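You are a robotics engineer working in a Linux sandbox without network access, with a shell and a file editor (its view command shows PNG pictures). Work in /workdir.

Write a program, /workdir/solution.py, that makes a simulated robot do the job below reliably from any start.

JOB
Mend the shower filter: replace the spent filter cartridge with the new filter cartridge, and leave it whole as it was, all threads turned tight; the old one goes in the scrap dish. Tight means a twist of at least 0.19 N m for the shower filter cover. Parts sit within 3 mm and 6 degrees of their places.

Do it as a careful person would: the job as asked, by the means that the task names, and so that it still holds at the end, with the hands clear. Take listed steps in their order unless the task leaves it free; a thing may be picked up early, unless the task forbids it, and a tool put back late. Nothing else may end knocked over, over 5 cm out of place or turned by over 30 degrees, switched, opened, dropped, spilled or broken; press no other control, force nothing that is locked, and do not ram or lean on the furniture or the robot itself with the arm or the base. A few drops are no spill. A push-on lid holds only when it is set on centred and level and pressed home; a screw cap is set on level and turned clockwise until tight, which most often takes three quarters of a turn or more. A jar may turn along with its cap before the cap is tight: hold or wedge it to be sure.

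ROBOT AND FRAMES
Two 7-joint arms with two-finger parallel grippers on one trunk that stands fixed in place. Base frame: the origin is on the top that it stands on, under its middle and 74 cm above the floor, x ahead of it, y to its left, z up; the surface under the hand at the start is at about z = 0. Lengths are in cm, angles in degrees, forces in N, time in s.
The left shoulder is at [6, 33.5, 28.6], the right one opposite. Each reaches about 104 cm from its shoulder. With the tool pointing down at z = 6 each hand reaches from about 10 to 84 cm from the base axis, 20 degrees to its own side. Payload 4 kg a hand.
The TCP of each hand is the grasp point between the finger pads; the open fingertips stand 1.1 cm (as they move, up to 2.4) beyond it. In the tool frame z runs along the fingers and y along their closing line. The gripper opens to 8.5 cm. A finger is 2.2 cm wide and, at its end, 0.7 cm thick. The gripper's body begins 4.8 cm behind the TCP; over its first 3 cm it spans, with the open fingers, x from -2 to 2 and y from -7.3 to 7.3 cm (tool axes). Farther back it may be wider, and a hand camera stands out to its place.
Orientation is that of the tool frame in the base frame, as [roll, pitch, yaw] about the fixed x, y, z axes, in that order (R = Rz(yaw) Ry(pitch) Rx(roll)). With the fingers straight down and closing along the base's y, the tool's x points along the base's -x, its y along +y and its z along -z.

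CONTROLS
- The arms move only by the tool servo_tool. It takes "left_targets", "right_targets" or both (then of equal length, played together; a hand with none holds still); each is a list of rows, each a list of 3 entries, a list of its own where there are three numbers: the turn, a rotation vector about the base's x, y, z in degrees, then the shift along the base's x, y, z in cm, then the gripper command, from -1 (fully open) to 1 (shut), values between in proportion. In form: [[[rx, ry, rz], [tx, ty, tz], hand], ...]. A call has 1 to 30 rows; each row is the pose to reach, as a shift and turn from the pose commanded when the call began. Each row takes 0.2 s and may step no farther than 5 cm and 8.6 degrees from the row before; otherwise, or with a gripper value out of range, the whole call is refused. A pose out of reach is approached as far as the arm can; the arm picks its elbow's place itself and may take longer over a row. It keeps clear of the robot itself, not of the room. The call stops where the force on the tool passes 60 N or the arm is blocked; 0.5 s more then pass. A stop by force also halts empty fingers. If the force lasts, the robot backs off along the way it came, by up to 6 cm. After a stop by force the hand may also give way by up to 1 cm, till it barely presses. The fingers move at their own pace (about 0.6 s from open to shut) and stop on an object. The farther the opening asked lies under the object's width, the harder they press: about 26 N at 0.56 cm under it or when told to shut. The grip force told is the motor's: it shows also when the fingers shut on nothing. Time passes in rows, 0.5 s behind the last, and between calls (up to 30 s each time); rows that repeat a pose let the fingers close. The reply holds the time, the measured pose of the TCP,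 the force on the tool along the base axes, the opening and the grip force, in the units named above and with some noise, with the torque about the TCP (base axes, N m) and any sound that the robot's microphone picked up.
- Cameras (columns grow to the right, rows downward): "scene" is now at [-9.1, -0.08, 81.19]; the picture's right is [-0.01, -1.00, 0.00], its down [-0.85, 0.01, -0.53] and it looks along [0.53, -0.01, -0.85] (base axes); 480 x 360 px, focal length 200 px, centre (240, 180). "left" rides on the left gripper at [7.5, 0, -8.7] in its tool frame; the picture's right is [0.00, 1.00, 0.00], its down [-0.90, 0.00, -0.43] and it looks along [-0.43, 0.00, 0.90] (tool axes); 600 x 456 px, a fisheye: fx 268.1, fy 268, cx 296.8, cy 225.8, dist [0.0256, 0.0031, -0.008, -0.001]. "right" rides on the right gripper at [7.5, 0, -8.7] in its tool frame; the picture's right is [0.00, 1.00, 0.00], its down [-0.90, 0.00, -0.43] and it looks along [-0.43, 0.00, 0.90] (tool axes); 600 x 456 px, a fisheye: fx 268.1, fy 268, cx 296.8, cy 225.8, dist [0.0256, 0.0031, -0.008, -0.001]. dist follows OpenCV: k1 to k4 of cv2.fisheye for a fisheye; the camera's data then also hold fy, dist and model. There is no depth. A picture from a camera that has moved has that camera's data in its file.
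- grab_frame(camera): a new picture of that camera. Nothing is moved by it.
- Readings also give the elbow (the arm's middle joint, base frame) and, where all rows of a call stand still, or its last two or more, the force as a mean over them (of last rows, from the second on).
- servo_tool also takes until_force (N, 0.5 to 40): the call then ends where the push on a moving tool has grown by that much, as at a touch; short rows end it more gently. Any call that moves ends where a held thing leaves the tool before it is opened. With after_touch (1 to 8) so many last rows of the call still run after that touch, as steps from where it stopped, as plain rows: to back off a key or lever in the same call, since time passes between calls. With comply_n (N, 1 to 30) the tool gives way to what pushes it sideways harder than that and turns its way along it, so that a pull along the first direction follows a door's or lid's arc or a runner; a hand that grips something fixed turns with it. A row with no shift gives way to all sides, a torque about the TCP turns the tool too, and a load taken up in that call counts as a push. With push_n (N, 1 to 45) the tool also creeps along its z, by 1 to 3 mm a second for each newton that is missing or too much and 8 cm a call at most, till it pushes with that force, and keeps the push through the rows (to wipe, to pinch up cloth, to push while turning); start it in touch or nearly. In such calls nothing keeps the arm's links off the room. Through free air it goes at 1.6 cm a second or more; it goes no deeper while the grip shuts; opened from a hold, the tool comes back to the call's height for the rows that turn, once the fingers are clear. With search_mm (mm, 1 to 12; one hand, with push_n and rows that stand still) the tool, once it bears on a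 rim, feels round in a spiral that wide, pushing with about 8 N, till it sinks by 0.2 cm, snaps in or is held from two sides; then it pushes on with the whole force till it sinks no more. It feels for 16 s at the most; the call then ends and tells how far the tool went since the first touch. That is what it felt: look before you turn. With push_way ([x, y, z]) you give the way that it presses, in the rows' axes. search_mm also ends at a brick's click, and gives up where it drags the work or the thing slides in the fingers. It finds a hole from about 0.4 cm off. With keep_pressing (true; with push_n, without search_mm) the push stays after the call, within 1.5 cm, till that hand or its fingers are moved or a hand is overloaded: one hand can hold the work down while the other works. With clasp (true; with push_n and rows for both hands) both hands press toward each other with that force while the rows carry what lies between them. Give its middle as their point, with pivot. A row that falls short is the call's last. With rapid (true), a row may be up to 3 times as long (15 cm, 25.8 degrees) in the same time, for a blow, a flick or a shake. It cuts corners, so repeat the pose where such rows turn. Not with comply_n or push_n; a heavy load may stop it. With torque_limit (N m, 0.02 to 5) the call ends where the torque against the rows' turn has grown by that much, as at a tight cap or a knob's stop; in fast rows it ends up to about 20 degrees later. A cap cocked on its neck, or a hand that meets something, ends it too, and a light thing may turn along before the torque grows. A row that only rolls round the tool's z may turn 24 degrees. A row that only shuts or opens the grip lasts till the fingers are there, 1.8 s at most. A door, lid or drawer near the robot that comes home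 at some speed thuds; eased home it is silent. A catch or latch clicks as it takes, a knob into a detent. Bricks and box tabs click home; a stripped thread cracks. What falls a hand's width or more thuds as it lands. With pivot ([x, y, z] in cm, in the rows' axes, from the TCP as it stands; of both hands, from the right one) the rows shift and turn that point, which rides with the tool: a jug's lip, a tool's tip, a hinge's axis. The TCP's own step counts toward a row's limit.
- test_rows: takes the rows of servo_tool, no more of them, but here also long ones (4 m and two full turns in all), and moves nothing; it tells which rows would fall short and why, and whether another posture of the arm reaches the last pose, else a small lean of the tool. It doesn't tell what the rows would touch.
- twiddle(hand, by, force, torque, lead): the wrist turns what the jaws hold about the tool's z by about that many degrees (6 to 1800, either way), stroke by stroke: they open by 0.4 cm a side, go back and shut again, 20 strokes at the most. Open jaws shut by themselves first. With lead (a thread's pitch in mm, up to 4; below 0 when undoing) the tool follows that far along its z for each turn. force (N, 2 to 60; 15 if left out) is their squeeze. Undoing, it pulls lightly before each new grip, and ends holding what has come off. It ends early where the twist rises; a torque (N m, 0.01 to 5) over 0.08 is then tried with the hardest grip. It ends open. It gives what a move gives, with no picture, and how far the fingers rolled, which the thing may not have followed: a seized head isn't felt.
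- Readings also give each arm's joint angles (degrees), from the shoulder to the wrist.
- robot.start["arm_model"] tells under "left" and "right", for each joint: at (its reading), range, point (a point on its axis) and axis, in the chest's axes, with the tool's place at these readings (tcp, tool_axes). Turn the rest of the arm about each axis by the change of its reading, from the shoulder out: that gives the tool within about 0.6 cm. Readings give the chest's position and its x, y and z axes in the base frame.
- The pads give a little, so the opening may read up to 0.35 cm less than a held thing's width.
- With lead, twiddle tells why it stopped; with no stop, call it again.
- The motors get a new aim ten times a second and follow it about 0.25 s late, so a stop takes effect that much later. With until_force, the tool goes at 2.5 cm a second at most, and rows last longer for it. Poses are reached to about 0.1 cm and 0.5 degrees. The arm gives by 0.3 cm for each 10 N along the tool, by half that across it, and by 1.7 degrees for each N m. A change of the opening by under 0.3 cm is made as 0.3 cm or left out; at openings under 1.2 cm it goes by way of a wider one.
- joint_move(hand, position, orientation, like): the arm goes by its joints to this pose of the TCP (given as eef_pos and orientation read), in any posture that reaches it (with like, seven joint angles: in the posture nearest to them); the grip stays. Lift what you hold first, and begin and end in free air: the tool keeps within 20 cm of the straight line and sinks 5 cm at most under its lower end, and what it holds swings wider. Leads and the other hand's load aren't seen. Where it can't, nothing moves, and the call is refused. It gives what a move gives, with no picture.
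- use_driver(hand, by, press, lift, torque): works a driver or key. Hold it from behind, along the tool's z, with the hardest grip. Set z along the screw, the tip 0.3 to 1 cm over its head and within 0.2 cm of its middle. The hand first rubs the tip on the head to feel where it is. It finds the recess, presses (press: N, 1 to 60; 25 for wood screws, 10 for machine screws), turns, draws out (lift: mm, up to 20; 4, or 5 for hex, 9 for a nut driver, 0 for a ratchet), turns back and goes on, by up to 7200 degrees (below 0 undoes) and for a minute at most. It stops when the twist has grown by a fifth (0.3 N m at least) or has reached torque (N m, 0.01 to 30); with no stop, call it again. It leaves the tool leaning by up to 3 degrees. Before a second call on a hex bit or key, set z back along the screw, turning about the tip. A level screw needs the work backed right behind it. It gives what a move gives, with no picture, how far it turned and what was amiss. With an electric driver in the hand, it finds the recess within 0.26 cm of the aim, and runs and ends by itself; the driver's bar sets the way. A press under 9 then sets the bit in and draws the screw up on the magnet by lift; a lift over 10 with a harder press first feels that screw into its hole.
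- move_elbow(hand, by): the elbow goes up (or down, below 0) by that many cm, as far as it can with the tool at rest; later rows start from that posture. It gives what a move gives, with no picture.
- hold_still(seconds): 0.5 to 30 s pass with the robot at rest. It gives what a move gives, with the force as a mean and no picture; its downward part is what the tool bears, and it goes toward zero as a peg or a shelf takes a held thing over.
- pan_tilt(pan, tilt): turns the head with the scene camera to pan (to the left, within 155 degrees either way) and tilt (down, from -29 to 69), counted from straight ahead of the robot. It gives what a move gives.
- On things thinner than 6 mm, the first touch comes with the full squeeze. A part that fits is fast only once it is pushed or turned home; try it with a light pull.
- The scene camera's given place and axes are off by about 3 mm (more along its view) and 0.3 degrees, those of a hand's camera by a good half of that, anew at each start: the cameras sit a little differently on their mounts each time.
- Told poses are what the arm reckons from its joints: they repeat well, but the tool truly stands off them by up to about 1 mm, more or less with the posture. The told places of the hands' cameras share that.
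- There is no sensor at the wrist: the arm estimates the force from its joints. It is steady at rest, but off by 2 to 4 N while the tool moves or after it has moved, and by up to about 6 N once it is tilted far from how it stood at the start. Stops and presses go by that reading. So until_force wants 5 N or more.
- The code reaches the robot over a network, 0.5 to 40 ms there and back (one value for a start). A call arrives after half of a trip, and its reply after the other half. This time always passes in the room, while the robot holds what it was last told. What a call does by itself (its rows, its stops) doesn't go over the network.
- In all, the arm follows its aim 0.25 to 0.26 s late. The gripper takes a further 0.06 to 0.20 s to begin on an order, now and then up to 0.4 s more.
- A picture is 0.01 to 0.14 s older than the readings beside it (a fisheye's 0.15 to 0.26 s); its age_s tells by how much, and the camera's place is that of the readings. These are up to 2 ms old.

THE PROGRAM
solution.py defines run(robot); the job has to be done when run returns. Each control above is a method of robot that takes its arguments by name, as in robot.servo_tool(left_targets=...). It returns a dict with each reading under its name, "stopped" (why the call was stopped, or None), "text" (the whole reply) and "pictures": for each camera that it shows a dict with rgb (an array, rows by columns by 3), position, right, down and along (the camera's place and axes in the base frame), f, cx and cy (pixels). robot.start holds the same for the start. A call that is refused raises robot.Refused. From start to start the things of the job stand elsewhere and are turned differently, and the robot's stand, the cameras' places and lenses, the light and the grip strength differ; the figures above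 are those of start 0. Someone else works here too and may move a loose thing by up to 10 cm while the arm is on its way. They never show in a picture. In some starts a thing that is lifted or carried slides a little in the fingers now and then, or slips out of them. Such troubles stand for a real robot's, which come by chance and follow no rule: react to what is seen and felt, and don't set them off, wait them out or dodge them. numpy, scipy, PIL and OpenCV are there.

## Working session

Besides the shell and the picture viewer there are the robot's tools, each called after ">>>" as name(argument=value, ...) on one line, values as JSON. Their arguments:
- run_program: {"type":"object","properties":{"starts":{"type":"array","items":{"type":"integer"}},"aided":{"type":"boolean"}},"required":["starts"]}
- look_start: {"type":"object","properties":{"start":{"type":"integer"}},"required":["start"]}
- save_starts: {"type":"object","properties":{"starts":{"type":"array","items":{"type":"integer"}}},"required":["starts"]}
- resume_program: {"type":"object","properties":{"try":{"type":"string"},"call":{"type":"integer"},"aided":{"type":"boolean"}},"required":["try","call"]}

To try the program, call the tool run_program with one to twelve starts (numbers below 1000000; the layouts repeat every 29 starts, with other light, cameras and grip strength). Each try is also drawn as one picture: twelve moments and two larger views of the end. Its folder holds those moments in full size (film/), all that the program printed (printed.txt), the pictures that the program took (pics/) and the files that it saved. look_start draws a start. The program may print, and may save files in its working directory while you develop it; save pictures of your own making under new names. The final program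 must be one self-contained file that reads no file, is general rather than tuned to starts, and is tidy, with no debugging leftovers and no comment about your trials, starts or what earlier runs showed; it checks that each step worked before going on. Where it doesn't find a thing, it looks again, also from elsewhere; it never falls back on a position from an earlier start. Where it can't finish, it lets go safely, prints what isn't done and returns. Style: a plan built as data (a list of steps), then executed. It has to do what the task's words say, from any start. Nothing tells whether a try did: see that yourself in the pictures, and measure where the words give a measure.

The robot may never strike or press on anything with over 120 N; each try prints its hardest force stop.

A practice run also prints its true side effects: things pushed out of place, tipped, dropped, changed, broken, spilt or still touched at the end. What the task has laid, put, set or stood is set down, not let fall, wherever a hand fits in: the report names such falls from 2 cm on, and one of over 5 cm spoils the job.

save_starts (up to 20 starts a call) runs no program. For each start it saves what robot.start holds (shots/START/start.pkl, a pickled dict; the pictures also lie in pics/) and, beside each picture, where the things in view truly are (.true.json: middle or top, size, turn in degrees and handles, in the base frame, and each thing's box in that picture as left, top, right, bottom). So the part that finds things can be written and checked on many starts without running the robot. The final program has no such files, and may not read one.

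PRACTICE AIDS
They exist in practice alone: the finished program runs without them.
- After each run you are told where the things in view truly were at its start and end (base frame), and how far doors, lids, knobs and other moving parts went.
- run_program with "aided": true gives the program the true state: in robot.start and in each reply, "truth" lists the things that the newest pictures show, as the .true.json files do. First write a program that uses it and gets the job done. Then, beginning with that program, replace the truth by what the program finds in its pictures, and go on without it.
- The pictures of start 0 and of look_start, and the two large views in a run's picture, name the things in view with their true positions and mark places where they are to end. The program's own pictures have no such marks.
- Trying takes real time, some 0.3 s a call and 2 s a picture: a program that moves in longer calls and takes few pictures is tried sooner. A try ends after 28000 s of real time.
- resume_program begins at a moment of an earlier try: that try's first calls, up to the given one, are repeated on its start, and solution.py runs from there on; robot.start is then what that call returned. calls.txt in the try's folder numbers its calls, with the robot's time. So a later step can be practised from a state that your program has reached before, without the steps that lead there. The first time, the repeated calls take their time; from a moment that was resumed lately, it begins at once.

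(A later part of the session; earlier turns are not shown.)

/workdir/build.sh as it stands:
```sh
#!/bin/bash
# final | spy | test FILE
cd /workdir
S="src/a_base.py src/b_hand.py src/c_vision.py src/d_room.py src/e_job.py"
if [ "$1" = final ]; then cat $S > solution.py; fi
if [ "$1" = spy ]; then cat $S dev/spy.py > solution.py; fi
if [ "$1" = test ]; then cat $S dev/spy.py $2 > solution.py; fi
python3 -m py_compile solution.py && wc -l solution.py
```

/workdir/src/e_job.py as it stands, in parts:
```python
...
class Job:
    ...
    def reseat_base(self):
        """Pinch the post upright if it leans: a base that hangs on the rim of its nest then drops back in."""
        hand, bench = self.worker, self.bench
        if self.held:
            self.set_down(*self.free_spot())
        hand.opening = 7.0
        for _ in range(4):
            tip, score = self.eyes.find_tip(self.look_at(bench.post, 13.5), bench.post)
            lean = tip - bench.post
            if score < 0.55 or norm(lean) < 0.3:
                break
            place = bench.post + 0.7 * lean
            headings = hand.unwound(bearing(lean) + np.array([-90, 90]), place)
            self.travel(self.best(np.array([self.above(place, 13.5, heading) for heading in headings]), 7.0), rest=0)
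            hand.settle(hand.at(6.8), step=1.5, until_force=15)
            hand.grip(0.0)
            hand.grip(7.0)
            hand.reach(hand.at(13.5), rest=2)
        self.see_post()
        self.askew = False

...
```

```bash
cd /workdir && for r in runs/049_*; do echo == $r; grep -E "TW|!!" $r/trace.txt | cut -c1-190 | head -48; done
```

```text
== runs/049_start10
   111.5 #13 find_tip<reseat_base TW lean [-0.7  0.1] s 0.95 base [-0.23  0.09  5.2 ] tilt 10
   125.8 #14 find_tip<reseat_base TW lean [-0.82  0.14] s 0.90 base [-0.33  0.09  5.2 ] tilt 9
   137.4 #15 find_tip<reseat_base TW lean [-1.02  0.17] s 0.87 base [-0.53  0.09  5.2 ] tilt 9
   148.3 #16 find_tip<reseat_base TW lean [-1.09  0.15] s 0.90 base [-0.63  0.09  5.2 ] tilt 9
TW n3 way 90 far 0.40 ([25.1, 24.0, 5.2], 10, -91.0) -> ([25.1, 24.0, 4.8], 0, -90.0)
   170.8 #21 find_tip<reseat_base TW lean [-0.42 -0.06] s 0.90 base [ 0.09 -0.11  5.3 ] tilt 10
   182.7 #22 find_tip<reseat_base TW lean [-0.65 -0.02] s 0.96 base [-0.21 -0.01  5.2 ] tilt 9
   194.3 #23 find_tip<reseat_base TW lean [-0.88  0.04] s 0.98 base [-0.41 -0.01  5.2 ] tilt 9
   206.2 #24 find_tip<reseat_base TW lean [-0.01  0.02] s 0.95 base [-0.11 -0.01  4.8 ] tilt 0
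TW n3 way 90 far 0.44 ([25.3, 23.9, 5.3], 10, -90.0) -> ([25.1, 24.0, 4.8], 0, -90.0)
   219.1 #29 find_tip<reseat_base TW lean [0.08 0.29] s 0.92 base [0.  0.3 5.7] tilt 0
   230.5 #30 find_tip<reseat_base TW lean [ 0.08 -0.57] s 0.98 base [-0.1  0.   5.3] tilt 10
   241.5 #31 find_tip<reseat_base TW lean [ 0.1  -0.91] s 0.99 base [ 0.  -0.3  5.2] tilt 9
   252.2 #32 find_tip<reseat_base TW lean [ 0.04 -0.02] s 0.93 base [0.  0.  4.8] tilt 0
TW n3 way -180 far 0.30 ([25.2, 24.3, 5.7], 0, -90.0) -> ([25.2, 24.0, 4.8], 0, -90.0)
   266.1 #37 find_tip<reseat_base TW lean [0.03 0.68] s 0.98 base [-0.11  0.06  5.2 ] tilt 10
   276.9 #38 find_tip<reseat_base TW lean [-0.02  0.1 ] s 0.96 base [-0.11  0.06  4.8 ] tilt 0
TW n3 way 0 far 0.42 ([25.1, 24.0, 5.2], 10, -90.0) -> ([25.1, 24.0, 4.8], 0, -90.0)
   290.8 #43 find_tip<reseat_base TW lean [-0.13 -0.56] s 1.00 base [-0.17  0.12  5.2 ] tilt 10
   300.7 #44 find_tip<reseat_base TW lean [-0.16  0.01] s 0.96 base [-0.27  0.02  4.8 ] tilt 0
TW n3 way -180 far 0.32 ([25.1, 24.1, 5.2], 10, -90.0) -> ([25.0, 24.0, 4.8], 0, -90.0)
   314.7 #49 find_tip<reseat_base TW lean [0.46 0.14] s 0.90 base [0.32 0.16 5.7 ] tilt 0
   327.6 #50 find_tip<reseat_base TW lean [0.49 0.1 ] s 0.92 base [0.32 0.16 5.7 ] tilt 0
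   337.2 #51 find_tip<reseat_base TW lean [0.38 0.08] s 0.94 base [0.22 0.16 5.7 ] tilt 0
   348.0 #52 find_tip<reseat_base TW lean [0.4  0.07] s 0.97 base [0.22 0.16 5.7 ] tilt 0
TW n3 way 90 far 0.41 ([25.5, 24.1, 5.7], 0, -90.0) -> ([25.5, 24.1, 5.7], 0, -90.0)
TW    reset ([25.0, 24.0, 5.2], 9, -90.0)
TW    reset ([25.1, 24.0, 5.2], 9, -90.0)
TW    reset ([25.1, 24.0, 5.2], 9, -90.0)
!! 407.1 askew: the right hand did not get where it was sent
   422.5 #60 find_tip<reseat_base TW lean [ 0.49 -0.88] s 0.99 base [ 0.44 -0.31  5.2 ] tilt 9
   437.1 #61 find_tip<reseat_base TW lean [ 0.59 -1.11] s 0.99 base [ 0.44 -0.61  5.2 ] tilt 9
   447.6 #62 find_tip<reseat_base TW lean [ 0.63 -0.09] s 0.99 base [ 0.44 -0.11  4.8 ] tilt 0
   459.4 #63 find_tip<reseat_base TW lean [ 0.49 -0.05] s 0.90 base [ 0.44 -0.11  4.8 ] tilt 0
TW n3 way -90 far 0.41 ([25.1, 23.8, 5.2], 9, -90.0) -> ([25.1, 24.0, 4.8], 0, -90.0)
   479.8 #68 find_tip<reseat_base TW lean [0.02 0.51] s 0.94 base [-0.05 -0.13  5.3 ] tilt 10
   493.3 #69 find_tip<reseat_base TW lean [0.07 0.86] s 0.96 base [-0.05  0.27  5.2 ] tilt 9
   504.0 #70 find_tip<reseat_base TW lean [0.08 0.  ] s 0.96 base [ 0.05 -0.03  4.8 ] tilt 0
TW n3 way 0 far 0.45 ([25.1, 23.9, 5.3], 10, -90.0) -> ([25.2, 24.0, 4.8], 0, -90.0)
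   517.9 #75 find_tip<reseat_base TW lean [ 0.66 -0.04] s 0.96 base [-0.08  0.02  5.2 ] tilt 9
   530.4 #76 find_tip<reseat_base TW lean [-0.01  0.03] s 0.96 base [-0.18  0.02  4.8 ] tilt 0
TW n3 way -90 far 0.28 ([25.2, 24.0, 5.2], 9, -90.0) -> ([25.1, 24.0, 4.8], 0, -90.0)
   544.3 #81 find_tip<reseat_base TW lean [-0.06 -0.59] s 0.93 base [-0.16  0.01  5.2 ] tilt 10
   557.9 #82 find_tip<reseat_base TW lean [-0.   -0.99] s 0.97 base [-0.16 -0.39  5.2 ] tilt 9
   570.4 #83 find_tip<reseat_base TW lean [-0.08 -0.  ] s 0.97 base [-0.16  0.01  4.8 ] tilt 0
TW n3 way -180 far 0.42 ([25.1, 24.0, 5.2], 10, -91.0) -> ([25.1, 24.0, 4.8], 0, -90.0)
   583.1 #88 find_tip<reseat_base TW lean [ 0.33 -0.14] s 0.95 base [ 0.1  -0.15  5.7 ] tilt 0
   597.4 #89 find_tip<reseat_base TW lean [ 0.24 -0.18] s 0.92 base [ 0.1  -0.15  5.7 ] tilt 0
== runs/049_start14
   125.9 #13 find_tip<reseat_base TW lean [0.08 0.5 ] s 0.97 base [ 0.11 -0.08  5.2 ] tilt 9
   137.0 #14 find_tip<reseat_base TW lean [0.09 0.82] s 0.98 base [0.01 0.22 5.2 ] tilt 9
   149.5 #15 find_tip<reseat_base TW lean [ 0.14 -0.13] s 0.97 base [ 0.01 -0.18  4.8 ] tilt 0
TW n3 way -90 far 0.35 ([31.1, -9.8, 5.2], 9, 0.0) -> ([31.0, -9.9, 4.8], 0, 0.0)
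   161.7 #20 find_tip<reseat_base TW lean [-0.07 -0.42] s 0.97 base [-0.05 -0.46  5.7 ] tilt 0
   173.2 #21 find_tip<reseat_base TW lean [-0.04 -0.23] s 0.97 base [-0.05 -0.26  5.7 ] tilt 0
TW n3 way -90 far 0.34 ([31.1, -10.3, 5.7], 0, 0.0) -> ([31.1, -10.1, 5.7], 0, 0.0)
TW    reset ([30.8, -9.9, 5.2], 9, 1.0)
!! 197.3 askew: the left hand did not get where it was sent
!! 203.5 askew: the filter does not look as it should
   204.8 #28 find_tip<reseat_base TW lean [-0.91 -0.03] s 0.97 base [-0.35 -0.06  5.2 ] tilt 9
   217.9 #29 find_tip<reseat_base TW lean [-1.07 -0.03] s 0.97 base [-0.55 -0.06  5.2 ] tilt 9
   227.9 #30 find_tip<reseat_base TW lean [-1.11 -0.01] s 0.97 base [-0.55 -0.06  5.2 ] tilt 9
   238.5 #31 find_tip<reseat_base TW lean [-1.15 -0.01] s 0.97 base [-0.55 -0.06  5.2 ] tilt 9
   258.1 #35 find_tip<reseat_base TW lean [-0.06  0.71] s 0.97 base [-0.05  0.04  5.2 ] tilt 10
   269.6 #36 find_tip<reseat_base TW lean [-0.01  0.95] s 0.97 base [-0.05  0.24  5.2 ] tilt 9
   279.5 #37 find_tip<reseat_base TW lean [-0.    1.14] s 0.97 base [-0.05  0.44  5.2 ] tilt 9
   290.3 #38 find_tip<reseat_base TW lean [-0.06  0.16] s 0.98 base [-0.05  0.04  4.8 ] tilt 0
TW n3 way -90 far 0.36 ([31.0, -9.9, 5.2], 10, 1.0) -> ([31.0, -9.9, 4.8], 0, 0.0)
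   304.0 #43 find_tip<reseat_base TW lean [0.07 0.67] s 0.97 base [ 0.06 -0.01  5.2 ] tilt 9
   313.8 #44 find_tip<reseat_base TW lean [0.09 0.83] s 0.97 base [0.06 0.19 5.2 ] tilt 9
   323.7 #45 find_tip<reseat_base TW lean [0.09 0.98] s 0.97 base [0.06 0.29 5.2 ] tilt 9
   336.3 #46 find_tip<reseat_base TW lean [ 0.07 -0.01] s 0.97 base [ 0.06 -0.11  4.8 ] tilt 0
TW n3 way -90 far 0.40 ([31.0, -9.8, 5.2], 9, 0.0) -> ([31.0, -9.9, 4.8], 0, 1.0)
   350.3 #51 find_tip<reseat_base TW lean [0.71 0.02] s 0.97 base [ 0.04 -0.08  5.2 ] tilt 9
   362.3 #52 find_tip<reseat_base TW lean [ 0.97 -0.  ] s 0.97 base [ 0.44 -0.08  5.2 ] tilt 9
   373.8 #53 find_tip<reseat_base TW lean [ 0.08 -0.01] s 0.97 base [ 0.04 -0.08  4.8 ] tilt 0
TW n3 way -180 far 0.29 ([31.0, -9.9, 5.2], 9, 1.0) -> ([31.0, -9.9, 4.8], 0, 0.0)
   387.6 #58 find_tip<reseat_base TW lean [-0.33 -0.21] s 0.96 base [-0.35 -0.25  5.7 ] tilt 0
   400.0 #59 find_tip<reseat_base TW lean [-0.26 -0.15] s 0.96 base [-0.25 -0.25  5.7 ] tilt 0
TW n3 way -135 far 0.42 ([30.7, -10.1, 5.7], 0, 0.0) -> ([30.8, -10.1, 5.7], 0, 1.0)
TW    reset ([31.0, -9.6, 5.2], 9, 0.0)
!! 411.4 askew: the working hand did not get where it was sent
!! 417.6 askew: the filter does not look as it should
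   418.9 #66 find_tip<reseat_base TW lean [-0.06  0.85] s 0.97 base [-0.05  0.25  5.2 ] tilt 9
   431.8 #67 find_tip<reseat_base TW lean [-0.    0.01] s 0.98 base [-0.05 -0.05  4.8 ] tilt 0
   445.4 #71 find_tip<reseat_base TW lean [-0.13  0.47] s 0.96 base [-0.14  0.43  5.7 ] tilt 0
   455.2 #72 find_tip<reseat_base TW lean [-0.16  0.38] s 0.96 base [-0.14  0.33  5.7 ] tilt 0
   467.1 #73 find_tip<reseat_base TW lean [-0.11  0.31] s 0.97 base [-0.14  0.33  5.7 ] tilt 0
   477.7 #74 find_tip<reseat_base TW lean [-0.11  0.24] s 0.97 base [-0.14  0.23  5.7 ] tilt 0
TW n3 way 90 far 0.43 ([30.9, -9.4, 5.7], 0, 0.0) -> ([30.9, -9.6, 5.7], 0, 0.0)
!! 489.9 askew: the left hand did not get where it was sent
   501.1 #79 find_tip<reseat_base TW lean [0.97 0.37] s 0.97 base [ 0.41 -0.16  5.6 ] tilt 13
   514.3 #80 find_tip<reseat_base TW lean [ 0.03 -0.58] s 0.97 base [ 0.01 -0.56  4.8 ] tilt 0
   525.8 #81 find_tip<reseat_base TW lean [ 0.08 -0.48] s 0.98 base [ 0.01 -0.56  4.8 ] tilt 0
   535.2 #82 find_tip<reseat_base TW lean [ 0.06 -0.5 ] s 0.97 base [ 0.01 -0.56  4.8 ] tilt 0
TW n3 way -90 far 0.30 ([31.4, -9.4, 5.6], 13, -1.0) -> ([31.0, -9.8, 4.8], 0, 0.0)
   557.5 #87 find_tip<reseat_base TW lean [ 0.08 -0.04] s 0.97 base [ 0.11 -0.    5.7 ] tilt 0
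== runs/049_start2
   127.4 #13 find_tip<reseat_base TW lean [-0.51 -0.13] s 0.99 base [-0.36  0.08  5.7 ] tilt 0
   140.0 #14 find_tip<reseat_base TW lean [-0.46  0.02] s 1.01 base [-0.36  0.08  5.7 ] tilt 0
   149.5 #15 find_tip<reseat_base TW lean [-0.36 -0.01] s 0.96 base [-0.36  0.08  5.7 ] tilt 0
   160.1 #16 find_tip<reseat_base TW lean [-0.27  0.03] s 0.98 base [-0.26  0.08  5.7 ] tilt 0
TW n3 way 135 far 0.45 ([25.1, -9.8, 5.7], 0, 45.0) -> ([25.2, -9.8, 5.7], 0, 45.0)
TW    reset ([25.3, -9.8, 5.2], 9, 45.0)
!! 183.6 askew: the left hand did not get where it was sent
!! 191.2 askew: the filter does not look as it should
   192.5 #23 find_tip<reseat_base TW lean [-0.72  0.58] s 1.02 base [-0.26  0.28  5.2 ] tilt 9
   204.7 #24 find_tip<reseat_base TW lean [ 0.02 -0.04] s 0.98 base [-0.06  0.08  4.8 ] tilt 0
   218.3 #28 find_tip<reseat_base TW lean [-0.08  0.24] s 0.97 base [0.04 0.37 5.7 ] tilt 0
TW n3 way 45 far 0.41 ([25.5, -9.5, 5.7], 0, 45.0) -> ([25.5, -9.5, 5.7], 0, 45.0)
TW    reset ([25.4, -10.0, 5.7], 0, 44.0)
!! 230.6 askew: the working hand did not get where it was sent
!! 236.9 askew: the filter does not look as it should
   238.3 #35 find_tip<reseat_base TW lean [-0.14 -0.34] s 0.98 base [-0.06 -0.13  5.7 ] tilt 0
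   249.3 #36 find_tip<reseat_base TW lean [-0.17 -0.3 ] s 1.01 base [-0.06 -0.23  5.7 ] tilt 0
   261.1 #37 find_tip<reseat_base TW lean [-0.18 -0.38] s 1.02 base [-0.16 -0.23  5.7 ] tilt 0
   271.9 #38 find_tip<reseat_base TW lean [-0.17 -0.37] s 1.01 base [-0.06 -0.23  5.7 ] tilt 0
   294.9 #42 find_tip<reseat_base TW lean [0.38 1.12] s 1.00 base [0.36 0.32 5.7 ] tilt 13
   305.0 #43 find_tip<reseat_base TW lean [-0.16  0.75] s 1.01 base [0.26 0.52 5.2 ] tilt 9
   316.0 #44 find_tip<reseat_base TW lean [-0.17  0.74] s 0.99 base [0.16 0.52 5.2 ] tilt 9
   325.9 #45 find_tip<reseat_base TW lean [-0.17  0.76] s 1.00 base [0.16 0.52 5.2 ] tilt 9
TW n3 way -135 far 0.43 ([25.3, -9.7, 5.7], 13, 46.0) -> ([25.1, -9.5, 5.2], 9, 45.0)
TW    reset ([25.4, -9.9, 4.8], 0, 45.0)
   356.7 #51 find_tip<reseat_base TW lean [-0.17  0.32] s 0.99 base [-0.05  0.4   5.7 ] tilt 0
   368.8 #52 find_tip<reseat_base TW lean [-0.14  0.27] s 0.97 base [-0.05  0.4   5.7 ] tilt 0
   380.5 #53 find_tip<reseat_base TW lean [-0.12 -1.5 ] s 0.98 base [-0.05 -0.5   5.6 ] tilt 12
   391.4 #54 find_tip<reseat_base TW lean [-0.01 -0.03] s 1.02 base [-0.05  0.1   4.8 ] tilt 0
TW n3 way 45 far 0.29 ([25.4, -9.6, 5.7], 0, 45.0) -> ([25.4, -9.9, 4.8], 0, 45.0)
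   404.4 #59 find_tip<reseat_base TW lean [1.36 0.26] s 1.00 base [0.53 0.36 5.6 ] tilt 13
   416.4 #60 find_tip<reseat_base TW lean [0.08 0.09] s 1.03 base [0.13 0.16 4.8 ] tilt 0
TW n3 way 90 far 0.45 ([25.9, -9.7, 5.6], 13, 45.0) -> ([25.5, -9.9, 4.8], 0, 45.0)
   430.3 #65 find_tip<reseat_base TW lean [-0.08 -0.37] s 1.01 base [-0.04 -0.3   5.7 ] tilt 0
   442.8 #66 find_tip<reseat_base TW lean [-0.09 -0.31] s 1.01 base [-0.04 -0.2   5.7 ] tilt 0
   452.7 #67 find_tip<reseat_base TW lean [-0.08 -0.26] s 1.01 base [-0.04 -0.2   5.7 ] tilt 0
TW n3 way -135 far 0.37 ([25.4, -10.3, 5.7], 0, 45.0) -> ([25.4, -10.2, 5.7], 0, 45.0)
TW    reset ([25.4, -9.9, 5.3], 10, 44.0)
!! 477.1 askew: the left hand did not get where it was sent
   492.4 #74 find_tip<reseat_base TW lean [-1.58  0.14] s 0.44 base [ 0.46 -0.73  5.6 ] tilt 13
TW n3 way 45 far 0.41 ([25.5, -10.4, 5.6], 13, 43.0) -> ([25.5, -10.4, 5.6], 13, 43.0)
!! 504.4 askew: the left hand did not get where it was sent
!! 510.8 askew: the filter does not look as it should
!! 510.8 Not done: askew; pull the seal off and put it aside; take the screen off and put it aside; pull the spent cartridge off and put it in the dish; askew
== runs/049_start5
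   119.3 #13 find_tip<reseat_base TW lean [0.06 0.69] s 1.02 base [ 0.04 -0.01  5.2 ] tilt 9
   132.8 #14 find_tip<reseat_base TW lean [ 0.12 -0.13] s 1.01 base [ 0.04 -0.11  4.8 ] tilt 0
TW n3 way -180 far 0.36 ([40.0, -18.9, 5.2], 9, 90.0) -> ([40.0, -19.0, 4.8], 0, 90.0)
   146.9 #19 find_tip<reseat_base TW lean [-0.05  0.28] s 1.00 base [-0.03  0.29  5.7 ] tilt 0
TW n3 way 0 far 0.32 ([40.0, -18.7, 5.7], 0, 90.0) -> ([40.0, -18.7, 5.7], 0, 90.0)
TW    reset ([39.8, -19.0, 5.2], 9, 91.0)
TW    reset ([39.6, -19.0, 5.2], 9, 91.0)
TW    reset ([39.6, -19.0, 5.2], 9, 91.0)
TW    reset ([40.1, -19.0, 5.3], 10, 91.0)
   204.8 #28 find_tip<reseat_base TW lean [ 0.3  -0.64] s 1.02 base [ 0.21 -0.14  5.2 ] tilt 9
   218.4 #29 find_tip<reseat_base TW lean [ 0.34 -0.83] s 1.00 base [ 0.31 -0.24  5.2 ] tilt 9
   228.3 #30 find_tip<reseat_base TW lean [ 0.37 -0.  ] s 1.02 base [ 0.31 -0.04  4.8 ] tilt 0
   239.9 #31 find_tip<reseat_base TW lean [0.25 0.01] s 0.97 base [ 0.21 -0.04  4.8 ] tilt 0
TW n3 way 45 far 0.45 ([39.9, -19.1, 5.2], 9, 89.0) -> ([39.9, -19.0, 4.8], 0, 90.0)
   253.9 #36 find_tip<reseat_base TW lean [-0.21 -0.32] s 0.97 base [-0.23 -0.36  5.7 ] tilt 0
   267.3 #37 find_tip<reseat_base TW lean [-0.08 -0.16] s 0.99 base [-0.23 -0.26  5.7 ] tilt 0
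TW n3 way 135 far 0.34 ([39.7, -19.3, 5.7], 0, 90.0) -> ([39.7, -19.2, 5.7], 0, 91.0)
!! 279.6 askew: the right hand did not get where it was sent
   296.0 #44 find_tip<reseat_base TW lean [-1.14 -0.82] s 1.01 base [-0.54 -0.33  5.6 ] tilt 13
   307.2 #45 find_tip<reseat_base TW lean [-0.38  0.22] s 0.97 base [-0.44  0.07  4.8 ] tilt 0
   317.8 #46 find_tip<reseat_base TW lean [-0.28  0.19] s 0.97 base [-0.44  0.07  4.8 ] tilt 0
   327.8 #47 find_tip<reseat_base TW lean [-0.26  0.15] s 0.97 base [-0.34  0.07  4.8 ] tilt 0
TW n3 way -45 far 0.40 ([39.8, -19.5, 5.6], 13, 88.0) -> ([40.0, -19.0, 4.8], 0, 90.0)
   347.9 #52 find_tip<reseat_base TW lean [0.19 0.18] s 0.97 base [0.13 0.23 5.7 ] tilt 0
TW n3 way -45 far 0.40 ([40.2, -18.7, 5.7], 0, 90.0) -> ([40.2, -18.7, 5.7], 0, 90.0)
TW    reset ([39.9, -19.1, 5.2], 9, 90.0)
TW    reset ([40.0, -19.2, 5.2], 9, 90.0)
TW    reset ([40.0, -18.9, 4.8], 0, 90.0)
   394.4 #60 find_tip<reseat_base TW lean [-0.12  0.31] s 0.98 base [-0.18  0.26  5.7 ] tilt 0
   406.8 #61 find_tip<reseat_base TW lean [-0.26  0.23] s 1.01 base [-0.28  0.16  5.7 ] tilt 0
   417.3 #62 find_tip<reseat_base TW lean [-0.22  0.21] s 0.97 base [-0.28  0.16  5.7 ] tilt 0
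TW n3 way 45 far 0.37 ([39.8, -18.6, 5.7], 0, 90.0) -> ([39.7, -18.7, 5.7], 0, 90.0)
!! 428.9 askew: the right hand did not get where it was sent
   439.8 #67 find_tip<reseat_base TW lean [-0.57 -1.05] s 0.99 base [-0.02 -0.42  5.6 ] tilt 13
   452.3 #68 find_tip<reseat_base TW lean [-0.74  0.05] s 1.01 base [-0.22 -0.02  5.2 ] tilt 9
   465.2 #69 find_tip<reseat_base TW lean [0.09 0.04] s 0.97 base [ 0.08 -0.02  4.8 ] tilt 0
TW n3 way -135 far 0.43 ([39.8, -19.4, 5.6], 13, 92.0) -> ([39.9, -19.0, 4.8], 0, 90.0)
   477.2 #74 find_tip<reseat_base TW lean [ 0.86 -0.99] s 0.97 base [ 0.22 -0.54  5.6 ] tilt 13
   491.4 #75 find_tip<reseat_base TW lean [ 0.1  -0.01] s 0.99 base [ 0.02 -0.14  4.8 ] tilt 0
TW n3 way 90 far 0.35 ([40.2, -19.5, 5.6], 13, 90.0) -> ([40.0, -19.1, 4.8], 0, 90.0)
   503.1 #80 find_tip<reseat_base TW lean [-0.04 -0.56] s 0.98 base [-0.16 -0.01  5.3 ] tilt 10
   515.7 #81 find_tip<reseat_base TW lean [-0.07 -0.76] s 1.00 base [-0.16 -0.21  5.2 ] tilt 9
   527.5 #82 find_tip<reseat_base TW lean [-0.1  -0.88] s 1.01 base [-0.16 -0.31  5.2 ] tilt 9
   538.1 #83 find_tip<reseat_base TW lean [-0.03 -0.9 ] s 0.99 base [-0.16 -0.41  5.2 ] tilt 9
TW n3 way 0 far 0.38 ([39.9, -19.0, 5.3], 10, 91.0) -> ([39.9, -19.4, 5.2], 9, 91.0)
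TW    reset ([40.0, -19.0, 5.2], 10, 90.0)
TW    reset ([40.0, -19.0, 5.2], 9, 90.0)
TW    reset ([40.0, -19.0, 5.2], 9, 90.0)
```

```bash
cd /workdir && grep -E "TW|!!|MOVED" runs/049_start10/trace.txt | cut -c1-190 | tail -22
sed -i '/def reseat_base/,/def recover/ s/for _ in range(4):/for _ in range(6):/' src/e_job.py && sed -n '/def reseat_base/,/def recover/p' src/e_job.py && ./build.sh spy
```

```text
   MOVED filter seal [25.3, 23.8, 9.0] [24.4, 24.0, 8.5] 9
   MOVED spent filter cartridge [25.3, 23.8, 5.6] [25.1, 24.0, 5.2] 9
   MOVED shower filter base [25.3, 23.8, 5.7] [25.0, 24.0, 5.2] 9
TW    reset ([25.0, 24.0, 5.2], 9, -91.0)
TW    reset ([25.1, 24.0, 5.2], 9, -91.0)
TW    reset ([25.1, 24.0, 5.2], 10, -91.0)
TW    reset ([25.1, 24.0, 5.2], 9, -91.0)
!! 653.8 askew: the right hand did not get where it was sent
   MOVED steel sediment screen [24.7, 24.0, 7.6] [30.8, 31.9, 2.8] 113
   MOVED spent filter cartridge [25.1, 24.0, 5.2] [29.2, 30.4, 3.7] 113
   MOVED shower filter base [25.1, 24.0, 5.2] [29.3, 30.4, 3.6] 113
!! 667.7 askew: the filter does not look as it should
   669.1 #100 find_tip<reseat_base TW lean [ 0.97 -1.68] s 0.31 base [4.57 6.33 3.6 ] tilt 113
   MOVED filter seal [24.5, 24.0, 8.5] [31.4, 32.6, 2.4] 115
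!! 674.4 askew: the filter does not look as it should
   675.5 #104 find_tip<reseat_base TW lean [ 1.05 -1.67] s 0.31 base [4.57 6.33 3.6 ] tilt 113
!! 680.8 askew: the filter does not look as it should
   681.9 #108 find_tip<reseat_base TW lean [ 1.07 -1.67] s 0.32 base [4.57 6.33 3.6 ] tilt 113
!! 687.2 askew: the filter does not look as it should
   688.4 #112 find_tip<reseat_base TW lean [ 1.05 -1.65] s 0.34 base [4.57 6.33 3.6 ] tilt 113
!! 693.6 askew: the filter does not look as it should
!! 693.6 Not done: askew; pull the seal off and put it aside; take the screen off and put it aside; pull the spent cartridge off and put it in the dish; askew
    def reseat_base(self):
        """Pinch the post upright if it leans: a base that hangs on the rim of its nest then drops back in."""
        hand, bench = self.worker, self.bench
        if self.held:
            self.set_down(*self.free_spot())
        hand.opening = 7.0
        for _ in range(6):
            tip, score = self.eyes.find_tip(self.look_at(bench.post, 13.5), bench.post)
            lean = tip - bench.post
            if score < 0.55 or norm(lean) < 0.3:
                break
            place = bench.post + 0.7 * lean
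            headings = hand.unwound(bearing(lean) + np.array([-90, 90]), place)
            self.travel(self.best(np.array([self.above(place, 13.5, heading) for heading in headings]), 7.0), rest=0)
            hand.settle(hand.at(6.8), step=1.5, until_force=15)
            hand.grip(0.0)
            hand.grip(7.0)
            hand.reach(hand.at(13.5), rest=2)
        self.see_post()
        self.askew = False

    def recover(self):
1720 solution.py
```

>>> run_program(starts=[6,13,16,22,70,73,80,86,1012,1017,1018,5], aided=true)

```text
start 6: the program ran to its end; ended at 508 s after 324 calls; force stops 0; side effects: none; picture: runs/050_start6/film.png
truly, at the start (base frame, cm): new filter cartridge middle [21.1, 0.8, 2.9], turned -18.0 degrees; shower filter cover middle [20.1, 19.0, 6.8], turned -90.0 degrees; scrap top [20.7, -23.0, 1.3], turned -90.0 degrees; shower filter leaflet middle [48.2, -5.9, 13.3], turned -90.0 degrees; shower filter work board middle [22.5, 1.0, 0.9], turned -90.0 degrees; shower filter base middle [20.1, 19.0, 4.8], turned -90.0 degrees; scrap dish middle [20.7, -23.0, 2.2], turned -90.0 degrees
truly, at the end (base frame, cm): new filter cartridge middle [20.0, 19.0, 4.7], turned -18.0 degrees; shower filter cover middle [19.9, 19.0, 6.8], turned -73.0 degrees; spent filter cartridge middle [19.9, -23.2, 3.3], turned 167.0 degrees; scrap top [20.6, -23.0, 1.3], turned -90.0 degrees; scrap dish middle [20.6, -23.0, 2.2], turned -90.0 degrees; shower filter leaflet middle [48.2, -5.9, 13.3], turned -90.0 degrees
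The filter has its new cartridge and is tight; the spent one is in the dish.

start 13: the program ran to its end; ended at 514 s after 321 calls; force stops 0; side effects: none; picture: runs/050_start13/film.png
truly, at the start (base frame, cm): new filter cartridge middle [33.2, 0.5, 2.9], turned -127.0 degrees; shower filter cover middle [25.4, -9.8, 6.8], turned 45.0 degrees; scrap top [54.7, 20.3, 1.3], turned 45.0 degrees; shower filter leaflet middle [28.9, 25.8, 13.3], turned 48.0 degrees; scrap dish middle [54.7, 20.3, 2.2], turned 45.0 degrees; shower filter work board middle [36.4, 4.6, 0.9], turned 45.0 degrees; shower filter base middle [25.4, -9.8, 4.8], turned 45.0 degrees
truly, at the end (base frame, cm): shower filter cover middle [25.2, -9.8, 6.8], turned 106.0 degrees; spent filter cartridge middle [54.4, 19.8, 3.3], turned 45.0 degrees; scrap top [54.5, 20.3, 1.3], turned 45.0 degrees; scrap dish middle [54.5, 20.3, 2.2], turned 45.0 degrees; shower filter leaflet middle [28.9, 25.8, 13.3], turned 48.0 degrees; shower filter work board middle [36.2, 4.6, 0.9], turned 45.0 degrees
The filter has its new cartridge and is tight; the spent one is in the dish.

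start 16: the program ran to its end; ended at 558 s after 353 calls; force stops 0; side effects: none; picture: runs/050_start16/film.png
truly, at the start (base frame, cm): new filter cartridge middle [18.4, 11.9, 2.4], turned -33.0 degrees; shower filter cover middle [25.1, 24.0, 6.8], turned -90.0 degrees; scrap top [25.7, -18.0, 1.3], turned -90.0 degrees; shower filter leaflet middle [50.7, 7.7, 13.3], turned -88.0 degrees; shower filter work board middle [27.5, 6.0, 0.9], turned -90.0 degrees; shower filter base middle [25.1, 24.0, 4.8], turned -90.0 degrees; scrap dish middle [25.7, -18.0, 2.2], turned -90.0 degrees
truly, at the end (base frame, cm): new filter cartridge middle [25.1, 24.0, 4.7], turned -33.0 degrees; shower filter cover middle [25.1, 24.0, 6.8], turned -50.0 degrees; spent filter cartridge middle [25.3, -17.5, 3.3], turned -64.0 degrees; scrap top [25.7, -18.0, 1.3], turned -90.0 degrees; scrap dish middle [25.7, -18.0, 2.2], turned -90.0 degrees
The filter has its new cartridge and is tight; the spent one is in the dish.

start 22: the program ran to its end; ended at 562 s after 367 calls; force stops 0; side effects: none; picture: runs/050_start22/film.png
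truly, at the start (base frame, cm): new filter cartridge middle [36.9, -18.9, 2.9], turned 124.0 degrees; shower filter cover middle [26.0, -14.9, 6.8], turned 0.0 degrees; scrap top [68.0, -14.3, 1.3], turned 0.0 degrees; shower filter leaflet middle [37.7, 9.0, 13.3], turned -4.0 degrees; shower filter work board middle [44.0, -12.5, 0.9], turned 0.0 degrees; scrap dish middle [68.0, -14.3, 2.2], turned 0.0 degrees; shower filter base middle [26.0, -14.9, 4.8], turned 0.0 degrees
truly, at the end (base frame, cm): shower filter cover middle [25.8, -14.9, 6.8], turned 70.0 degrees; spent filter cartridge middle [67.4, -14.8, 3.3], turned -7.0 degrees; scrap top [67.8, -14.3, 1.3], turned 0.0 degrees; scrap dish middle [67.8, -14.3, 2.2], turned 0.0 degrees; shower filter work board middle [43.8, -12.5, 0.9], turned 0.0 degrees; shower filter leaflet middle [37.7, 9.0, 13.3], turned -4.0 degrees
pull the seal off and put it aside: the seal slipped out of the fingers
put the seal back: the seal slipped out of the fingers
screw the cover on tight: the cover slid in the fingers
The filter has its new cartridge and is tight; the spent one is in the dish.

start 70: the program ran to its end; ended at 551 s after 368 calls; force stops 0; side effects: none; picture: runs/050_start70/film.png
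truly, at the start (base frame, cm): new filter cartridge middle [42.9, 0.7, 2.9], turned 15.0 degrees; shower filter cover middle [55.8, -13.5, 6.8], turned 135.0 degrees; scrap top [25.7, 15.8, 1.3], turned 135.0 degrees; shower filter leaflet middle [28.4, -26.4, 13.3], turned 143.0 degrees; shower filter base middle [55.8, -13.5, 4.8], turned 135.0 degrees; shower filter work board middle [41.4, -2.5, 0.9], turned 135.0 degrees; scrap dish middle [25.7, 15.8, 2.2], turned 135.0 degrees
truly, at the end (base frame, cm): new filter cartridge middle [56.0, -13.5, 4.7], turned 14.0 degrees; shower filter cover middle [55.9, -13.5, 6.8], turned 39.0 degrees; spent filter cartridge middle [26.5, 15.8, 3.3], turned -142.0 degrees; scrap top [25.8, 15.7, 1.3], turned 135.0 degrees; scrap dish middle [25.8, 15.7, 2.2], turned 135.0 degrees; shower filter work board middle [41.5, -2.5, 0.9], turned 135.0 degrees; shower filter leaflet middle [28.4, -26.4, 13.3], turned 143.0 degrees
unscrew the cover and put it aside: the cover slipped out of the fingers
pull the seal off and put it aside: the seal slipped out of the fingers
The filter has its new cartridge and is tight; the spent one is in the dish.

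start 73: the program ran to its end; ended at 554 s after 360 calls; force stops 0; side effects: none; picture: runs/050_start73/film.png
truly, at the start (base frame, cm): new filter cartridge middle [24.2, 16.4, 2.9], turned 68.0 degrees; shower filter cover middle [25.1, 24.0, 6.8], turned -90.0 degrees; scrap top [25.7, -18.0, 1.3], turned -90.0 degrees; shower filter leaflet middle [53.5, 9.7, 13.3], turned -105.0 degrees; shower filter work board middle [27.5, 6.0, 0.9], turned -90.0 degrees; shower filter base middle [25.1, 24.0, 4.8], turned -90.0 degrees; scrap dish middle [25.7, -18.0, 2.2], turned -90.0 degrees
truly, at the end (base frame, cm): new filter cartridge middle [25.1, 23.9, 4.7], turned 67.0 degrees; shower filter cover middle [25.0, 23.9, 6.8], turned -73.0 degrees; spent filter cartridge middle [25.2, -18.3, 3.3], turned -64.0 degrees; scrap top [25.6, -18.1, 1.3], turned -90.0 degrees; scrap dish middle [25.6, -18.1, 2.2], turned -90.0 degrees
screw the cover on tight: the cover slid in the fingers
The filter has its new cartridge and is tight; the spent one is in the dish.

start 80: the program ran to its end; ended at 520 s after 340 calls; force stops 0; side effects: none; picture: runs/050_start80/film.png
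truly, at the start (base frame, cm): new filter cartridge middle [36.9, -18.9, 2.9], turned 124.0 degrees; shower filter cover middle [26.0, -14.9, 6.8], turned 0.0 degrees; scrap top [68.0, -14.3, 1.3], turned 0.0 degrees; shower filter leaflet middle [37.7, 9.0, 13.3], turned -4.0 degrees; shower filter work board middle [44.0, -12.5, 0.9], turned 0.0 degrees; shower filter base middle [26.0, -14.9, 4.8], turned 0.0 degrees; scrap dish middle [68.0, -14.3, 2.2], turned 0.0 degrees
truly, at the end (base frame, cm): shower filter cover middle [25.9, -14.8, 6.8], turned 58.0 degrees; spent filter cartridge middle [68.2, -14.7, 3.3], turned 6.0 degrees; scrap top [67.9, -14.3, 1.3], turned 0.0 degrees; scrap dish middle [67.9, -14.3, 2.2], turned 0.0 degrees; shower filter work board middle [43.9, -12.5, 0.9], turned 0.0 degrees; shower filter leaflet middle [37.7, 9.0, 13.3], turned -4.0 degrees
The filter has its new cartridge and is tight; the spent one is in the dish.

start 86: the program ran to its end; ended at 504 s after 324 calls; force stops 0; side effects: none; picture: runs/050_start86/film.png
truly, at the start (base frame, cm): new filter cartridge middle [57.6, -12.9, 2.9], turned 111.0 degrees; shower filter cover middle [26.0, -14.9, 6.8], turned 0.0 degrees; scrap top [68.0, -14.3, 1.3], turned 0.0 degrees; shower filter leaflet middle [49.9, 7.8, 13.3], turned 5.0 degrees; shower filter work board middle [44.0, -12.5, 0.9], turned 0.0 degrees; scrap dish middle [68.0, -14.3, 2.2], turned 0.0 degrees; shower filter base middle [26.0, -14.9, 4.8], turned 0.0 degrees
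truly, at the end (base frame, cm): shower filter cover middle [26.0, -15.0, 6.8], turned 60.0 degrees; spent filter cartridge middle [67.9, -14.9, 3.3], turned -153.0 degrees; scrap top [68.0, -14.4, 1.3], turned 0.0 degrees; scrap dish middle [68.0, -14.4, 2.2], turned 0.0 degrees; shower filter leaflet middle [49.9, 7.8, 13.3], turned 5.0 degrees; shower filter work board middle [44.0, -12.6, 0.9], turned 0.0 degrees
The filter has its new cartridge and is tight; the spent one is in the dish.

start 1012: the program ran to its end; ended at 493 s after 322 calls; force stops 0; side effects: none; picture: runs/050_start1012/film.png
truly, at the start (base frame, cm): new filter cartridge middle [48.6, 1.7, 2.9], turned -55.0 degrees; shower filter cover middle [32.5, -9.8, 6.8], turned 45.0 degrees; scrap top [61.7, 20.3, 1.3], turned 45.0 degrees; shower filter leaflet middle [27.0, 23.6, 13.3], turned 56.0 degrees; shower filter base middle [32.5, -9.8, 4.8], turned 45.0 degrees; shower filter work board middle [43.5, 4.6, 0.9], turned 45.0 degrees; scrap dish middle [61.7, 20.3, 2.2], turned 45.0 degrees
truly, at the end (base frame, cm): shower filter cover middle [32.2, -9.7, 6.8], turned 93.0 degrees; spent filter cartridge middle [61.5, 20.0, 3.3], turned 50.0 degrees; scrap top [61.6, 20.3, 1.3], turned 45.0 degrees; scrap dish middle [61.6, 20.3, 2.2], turned 45.0 degrees; shower filter leaflet middle [27.0, 23.6, 13.3], turned 56.0 degrees; shower filter work board middle [43.3, 4.7, 0.9], turned 45.0 degrees
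The filter has its new cartridge and is tight; the spent one is in the dish.

start 1017: the program ran to its end; ended at 575 s after 361 calls; force stops 6, the hardest at 86 N; side effects: none; picture: runs/050_start1017/film.png
truly, at the start (base frame, cm): new filter cartridge middle [42.5, -2.0, 2.4], turned -175.0 degrees; shower filter cover middle [25.4, -9.8, 6.8], turned 45.0 degrees; scrap top [54.7, 20.3, 1.3], turned 45.0 degrees; shower filter leaflet middle [24.8, 25.8, 13.3], turned 52.0 degrees; scrap dish middle [54.7, 20.3, 2.2], turned 45.0 degrees; shower filter work board middle [36.4, 4.6, 0.9], turned 45.0 degrees; shower filter base middle [25.4, -9.8, 4.8], turned 45.0 degrees
truly, at the end (base frame, cm): shower filter cover middle [25.1, -9.5, 6.8], turned 25.0 degrees; spent filter cartridge middle [54.8, 20.0, 3.3], turned 39.0 degrees; scrap top [54.6, 20.4, 1.3], turned 45.0 degrees; scrap dish middle [54.6, 20.4, 2.2], turned 45.0 degrees; shower filter leaflet middle [24.8, 25.8, 13.3], turned 52.0 degrees; shower filter work board middle [36.3, 4.9, 0.9], turned 45.0 degrees
take the screen off and put it aside: the working hand did not get where it was sent
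take the screen off and put it aside: the working hand did not get where it was sent
take the screen off and put it aside: the working hand did not get where it was sent
take the screen off and put it aside: the working hand did not get where it was sent
take the screen off and put it aside: the working hand did not get where it was sent
take the screen off and put it aside: the working hand did not get where it was sent
screw the cover on tight: the cover slipped out of the fingers
screw the cover on tight: the cover slid in the fingers
The filter has its new cartridge and is tight; the spent one is in the dish.

start 1018: the program ran to its end; ended at 471 s after 311 calls; force stops 0; side effects: none; picture: runs/050_start1018/film.png
truly, at the start (base frame, cm): new filter cartridge middle [47.2, -1.2, 2.9], turned 36.0 degrees; shower filter cover middle [32.5, -9.8, 6.8], turned 45.0 degrees; scrap top [61.7, 20.3, 1.3], turned 45.0 degrees; shower filter work board middle [43.5, 4.6, 0.9], turned 45.0 degrees; shower filter leaflet middle [27.3, 24.9, 13.3], turned 55.0 degrees; scrap dish middle [61.7, 20.3, 2.2], turned 45.0 degrees; shower filter base middle [32.5, -9.8, 4.8], turned 45.0 degrees
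truly, at the end (base frame, cm): shower filter cover middle [32.3, -9.6, 6.8], turned 75.0 degrees; spent filter cartridge middle [61.8, 19.9, 3.3], turned 51.0 degrees; scrap top [61.7, 20.4, 1.3], turned 45.0 degrees; scrap dish middle [61.7, 20.4, 2.2], turned 45.0 degrees; shower filter leaflet middle [27.3, 24.9, 13.3], turned 55.0 degrees; shower filter work board middle [43.4, 4.8, 0.9], turned 45.0 degrees
The filter has its new cartridge and is tight; the spent one is in the dish.

start 5: the program ran to its end; ended at 504 s after 334 calls; force stops 0; side effects: none; picture: runs/050_start5/film.png
truly, at the start (base frame, cm): new filter cartridge middle [35.2, -3.1, 2.9], turned 161.0 degrees; shower filter cover middle [39.9, -19.0, 6.8], turned 90.0 degrees; scrap top [39.3, 23.0, 1.3], turned 90.0 degrees; scrap dish middle [39.3, 23.0, 2.2], turned 90.0 degrees; shower filter work board middle [37.5, -1.0, 0.9], turned 90.0 degrees; shower filter leaflet middle [16.0, 3.9, 13.3], turned 91.0 degrees; shower filter base middle [39.9, -19.0, 4.8], turned 90.0 degrees
truly, at the end (base frame, cm): new filter cartridge middle [40.1, -19.0, 4.7], turned 160.0 degrees; shower filter cover middle [40.1, -19.0, 6.8], turned 120.0 degrees; spent filter cartridge middle [39.0, 22.7, 3.3], turned 154.0 degrees; scrap top [39.4, 23.0, 1.3], turned 90.0 degrees; scrap dish middle [39.4, 23.0, 2.2], turned 90.0 degrees; shower filter leaflet middle [16.0, 3.9, 13.3], turned 91.0 degrees; shower filter work board middle [37.6, -1.0, 0.9], turned 90.0 degrees
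The filter has its new cartridge and is tight; the spent one is in the dish.
```

```bash
cd /workdir && awk '/== take the screen off/,/== pull the spent/' runs/050_start1017/trace.txt | cut -c1-330
```

```text
== take the screen off and put it aside 160.2
   MOVED shower filter cover [29.4, 2.6, 5.0] [37.1, 2.5, 5.0] 0
   163.7 #15 find_loose<refresh cover n1 [25.88 -7.67  4.6 ] tilt 137 dir 98 s 0.41 err [-11.22 -10.17  -0.4 ] tilt 0
   168.5 #15 travel<pull_off J [ 104.   40.   66.   93.  -38.   73. -131.]
   181.2 #15 hold_base<pull_off [ 25.66 -10.45   3.9  100.    64.01  11.29] J [-49.  85. -46. 137. -28.   9. 152.]
   182.5 #16 find_post<see_post sediment screen [25.53 -9.73] 0.82 err [ 0.13 -0.03 -4.8 ] tilt 0
   186.0 #16 close_on<pull_off sediment screen gap 3.77 force 27 at [ 25.53  -9.73   9.12 100.     0.     0.  ]
   190.9 #17 find_held<see_held sediment screen free [-0.01 -0.    2.04] pitch 0 s 0.76 was [-0.02  0.    1.99] true (array([ 0.07, -0.03,  1.94]), 0)
   198.1 #17 stand_by<release_base right J [-96.  11. -60.  87.   9.  88. 126.]
   198.1 #17 free_spot<put_aside [46.16  9.18] 75
   201.3 #17 go<move left ok False p [38.59  1.95 11.28] F [1.1 2.5 2.9] J [ 75.  42.  53. 102. -41.  60. -88.] stopped in row 10 (left hand): the force on the tool passed its limit at 78 N (the readings are from after the ['stops so far: 1, the hardest at 78 N']
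!! 201.3 take the screen off and put it aside: the working hand did not get where it was sent
   201.3 #17 free_spot<put_aside [45.95 11.51] 45
   203.1 #17 go<move left ok False p [39.05  2.36 11.37] F [-0.5  2.3  2.2] J [ 71.  41.  50. 100. -40.  61. -82.] stopped in row 3 (left hand): the force on the tool passed its limit at 82 N (the readings are from after the  ['stops so far: 2, the hardest at 82 N']
!! 203.1 take the screen off and put it aside: the working hand did not get where it was sent
   203.1 #17 free_spot<put_aside [45.95 11.51] 45
   204.8 #17 go<move left ok False p [39.25  2.24 11.2 ] F [0.7 1.8 1.9] J [ 68.  42.  48.  98. -39.  64. -81.] stopped in row 3 (left hand): the force on the tool passed its limit at 73 N (the readings are from after the  ['stops so far: 3, the hardest at 82 N']
!! 204.8 take the screen off and put it aside: the working hand did not get where it was sent
   204.8 #17 free_spot<put_aside [45.95 11.51] 45
   206.6 #17 go<move left ok False p [39.76  2.36 11.19] F [ 1.9 -1.3  0.1] J [ 66.  42.  46.  97. -39.  64. -77.] stopped in row 3 (left hand): the force on the tool passed its limit at 86 N (the readings are from after the  ['stops so far: 4, the hardest at 86 N']
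!! 206.6 take the screen off and put it aside: the working hand did not get where it was sent
   206.6 #17 free_spot<put_aside [45.95 11.51] 45
   208.2 #17 go<move left ok False p [39.98  2.53 10.78] F [ 2.5 -0.1  0.2] J [ 65.  42.  45.  97. -39.  64. -77.] stopped in row 2 (left hand): the force on the tool passed its limit at 60 N (the readings are from after the  ['stops so far: 5, the hardest at 86 N']
!! 208.2 take the screen off and put it aside: the working hand did not get where it was sent
   208.2 #17 free_spot<put_aside [45.95 11.51] 45
   210.1 #17 go<move left ok False p [42.21  3.69 10.71] F [2.6 0.4 0.3] J [ 61.  42.  43.  96. -38.  63. -70.] stopped in row 4 (left hand): the force on the tool passed its limit at 72 N (the readings are from after the  ['stops so far: 6, the hardest at 86 N']
!! 210.1 take the screen off and put it aside: the working hand did not get where it was sent
   210.1 #17 free_spot<put_aside [45.95 11.51] 45
   212.5 #17 go<move left ok True p [45.88 11.42  6.33] F [ 0.6  2.  -1.9] J [ 53.  42.  38. 105. -36.  46. -40.]  ['stops so far: 6, the hardest at 86 N']
   215.3 #17 go<feel_down left ok False p [45.81 11.46  3.19] F [-0.8  1.7 -1.3] J [ 51.  45.  36. 106. -39.  42. -38.] stopped in row 11 (left hand): the force on the tool changed by as much as was asked; the commanded pose now l ['stops so far: 6, the hardest at 86 N']
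   215.3 #17 feel_down<set_down True over -0.20
   216.4 #17 go<grip left ok True p [45.81 11.46  3.18] F [-0.7  1.5 -1.7] J [ 51.  45.  36. 106. -39.  42. -38.]  ['stops so far: 6, the hardest at 86 N']
   217.6 #17 go<set_down left ok True p [45.87 11.44  6.94] F [ 0.   1.1 -0.6] J [ 53.  42.  38. 104. -35.  47. -41.]  ['stops so far: 6, the hardest at 86 N']
   217.6 #18 find_loose<sight sediment screen n1 [45.95 11.53  1.35] tilt 0 dir 0 s 0.73 err [ 0.15  0.03 -0.05] tilt 0
== pull the spent cartridge off and put it in the dish 217.6
```

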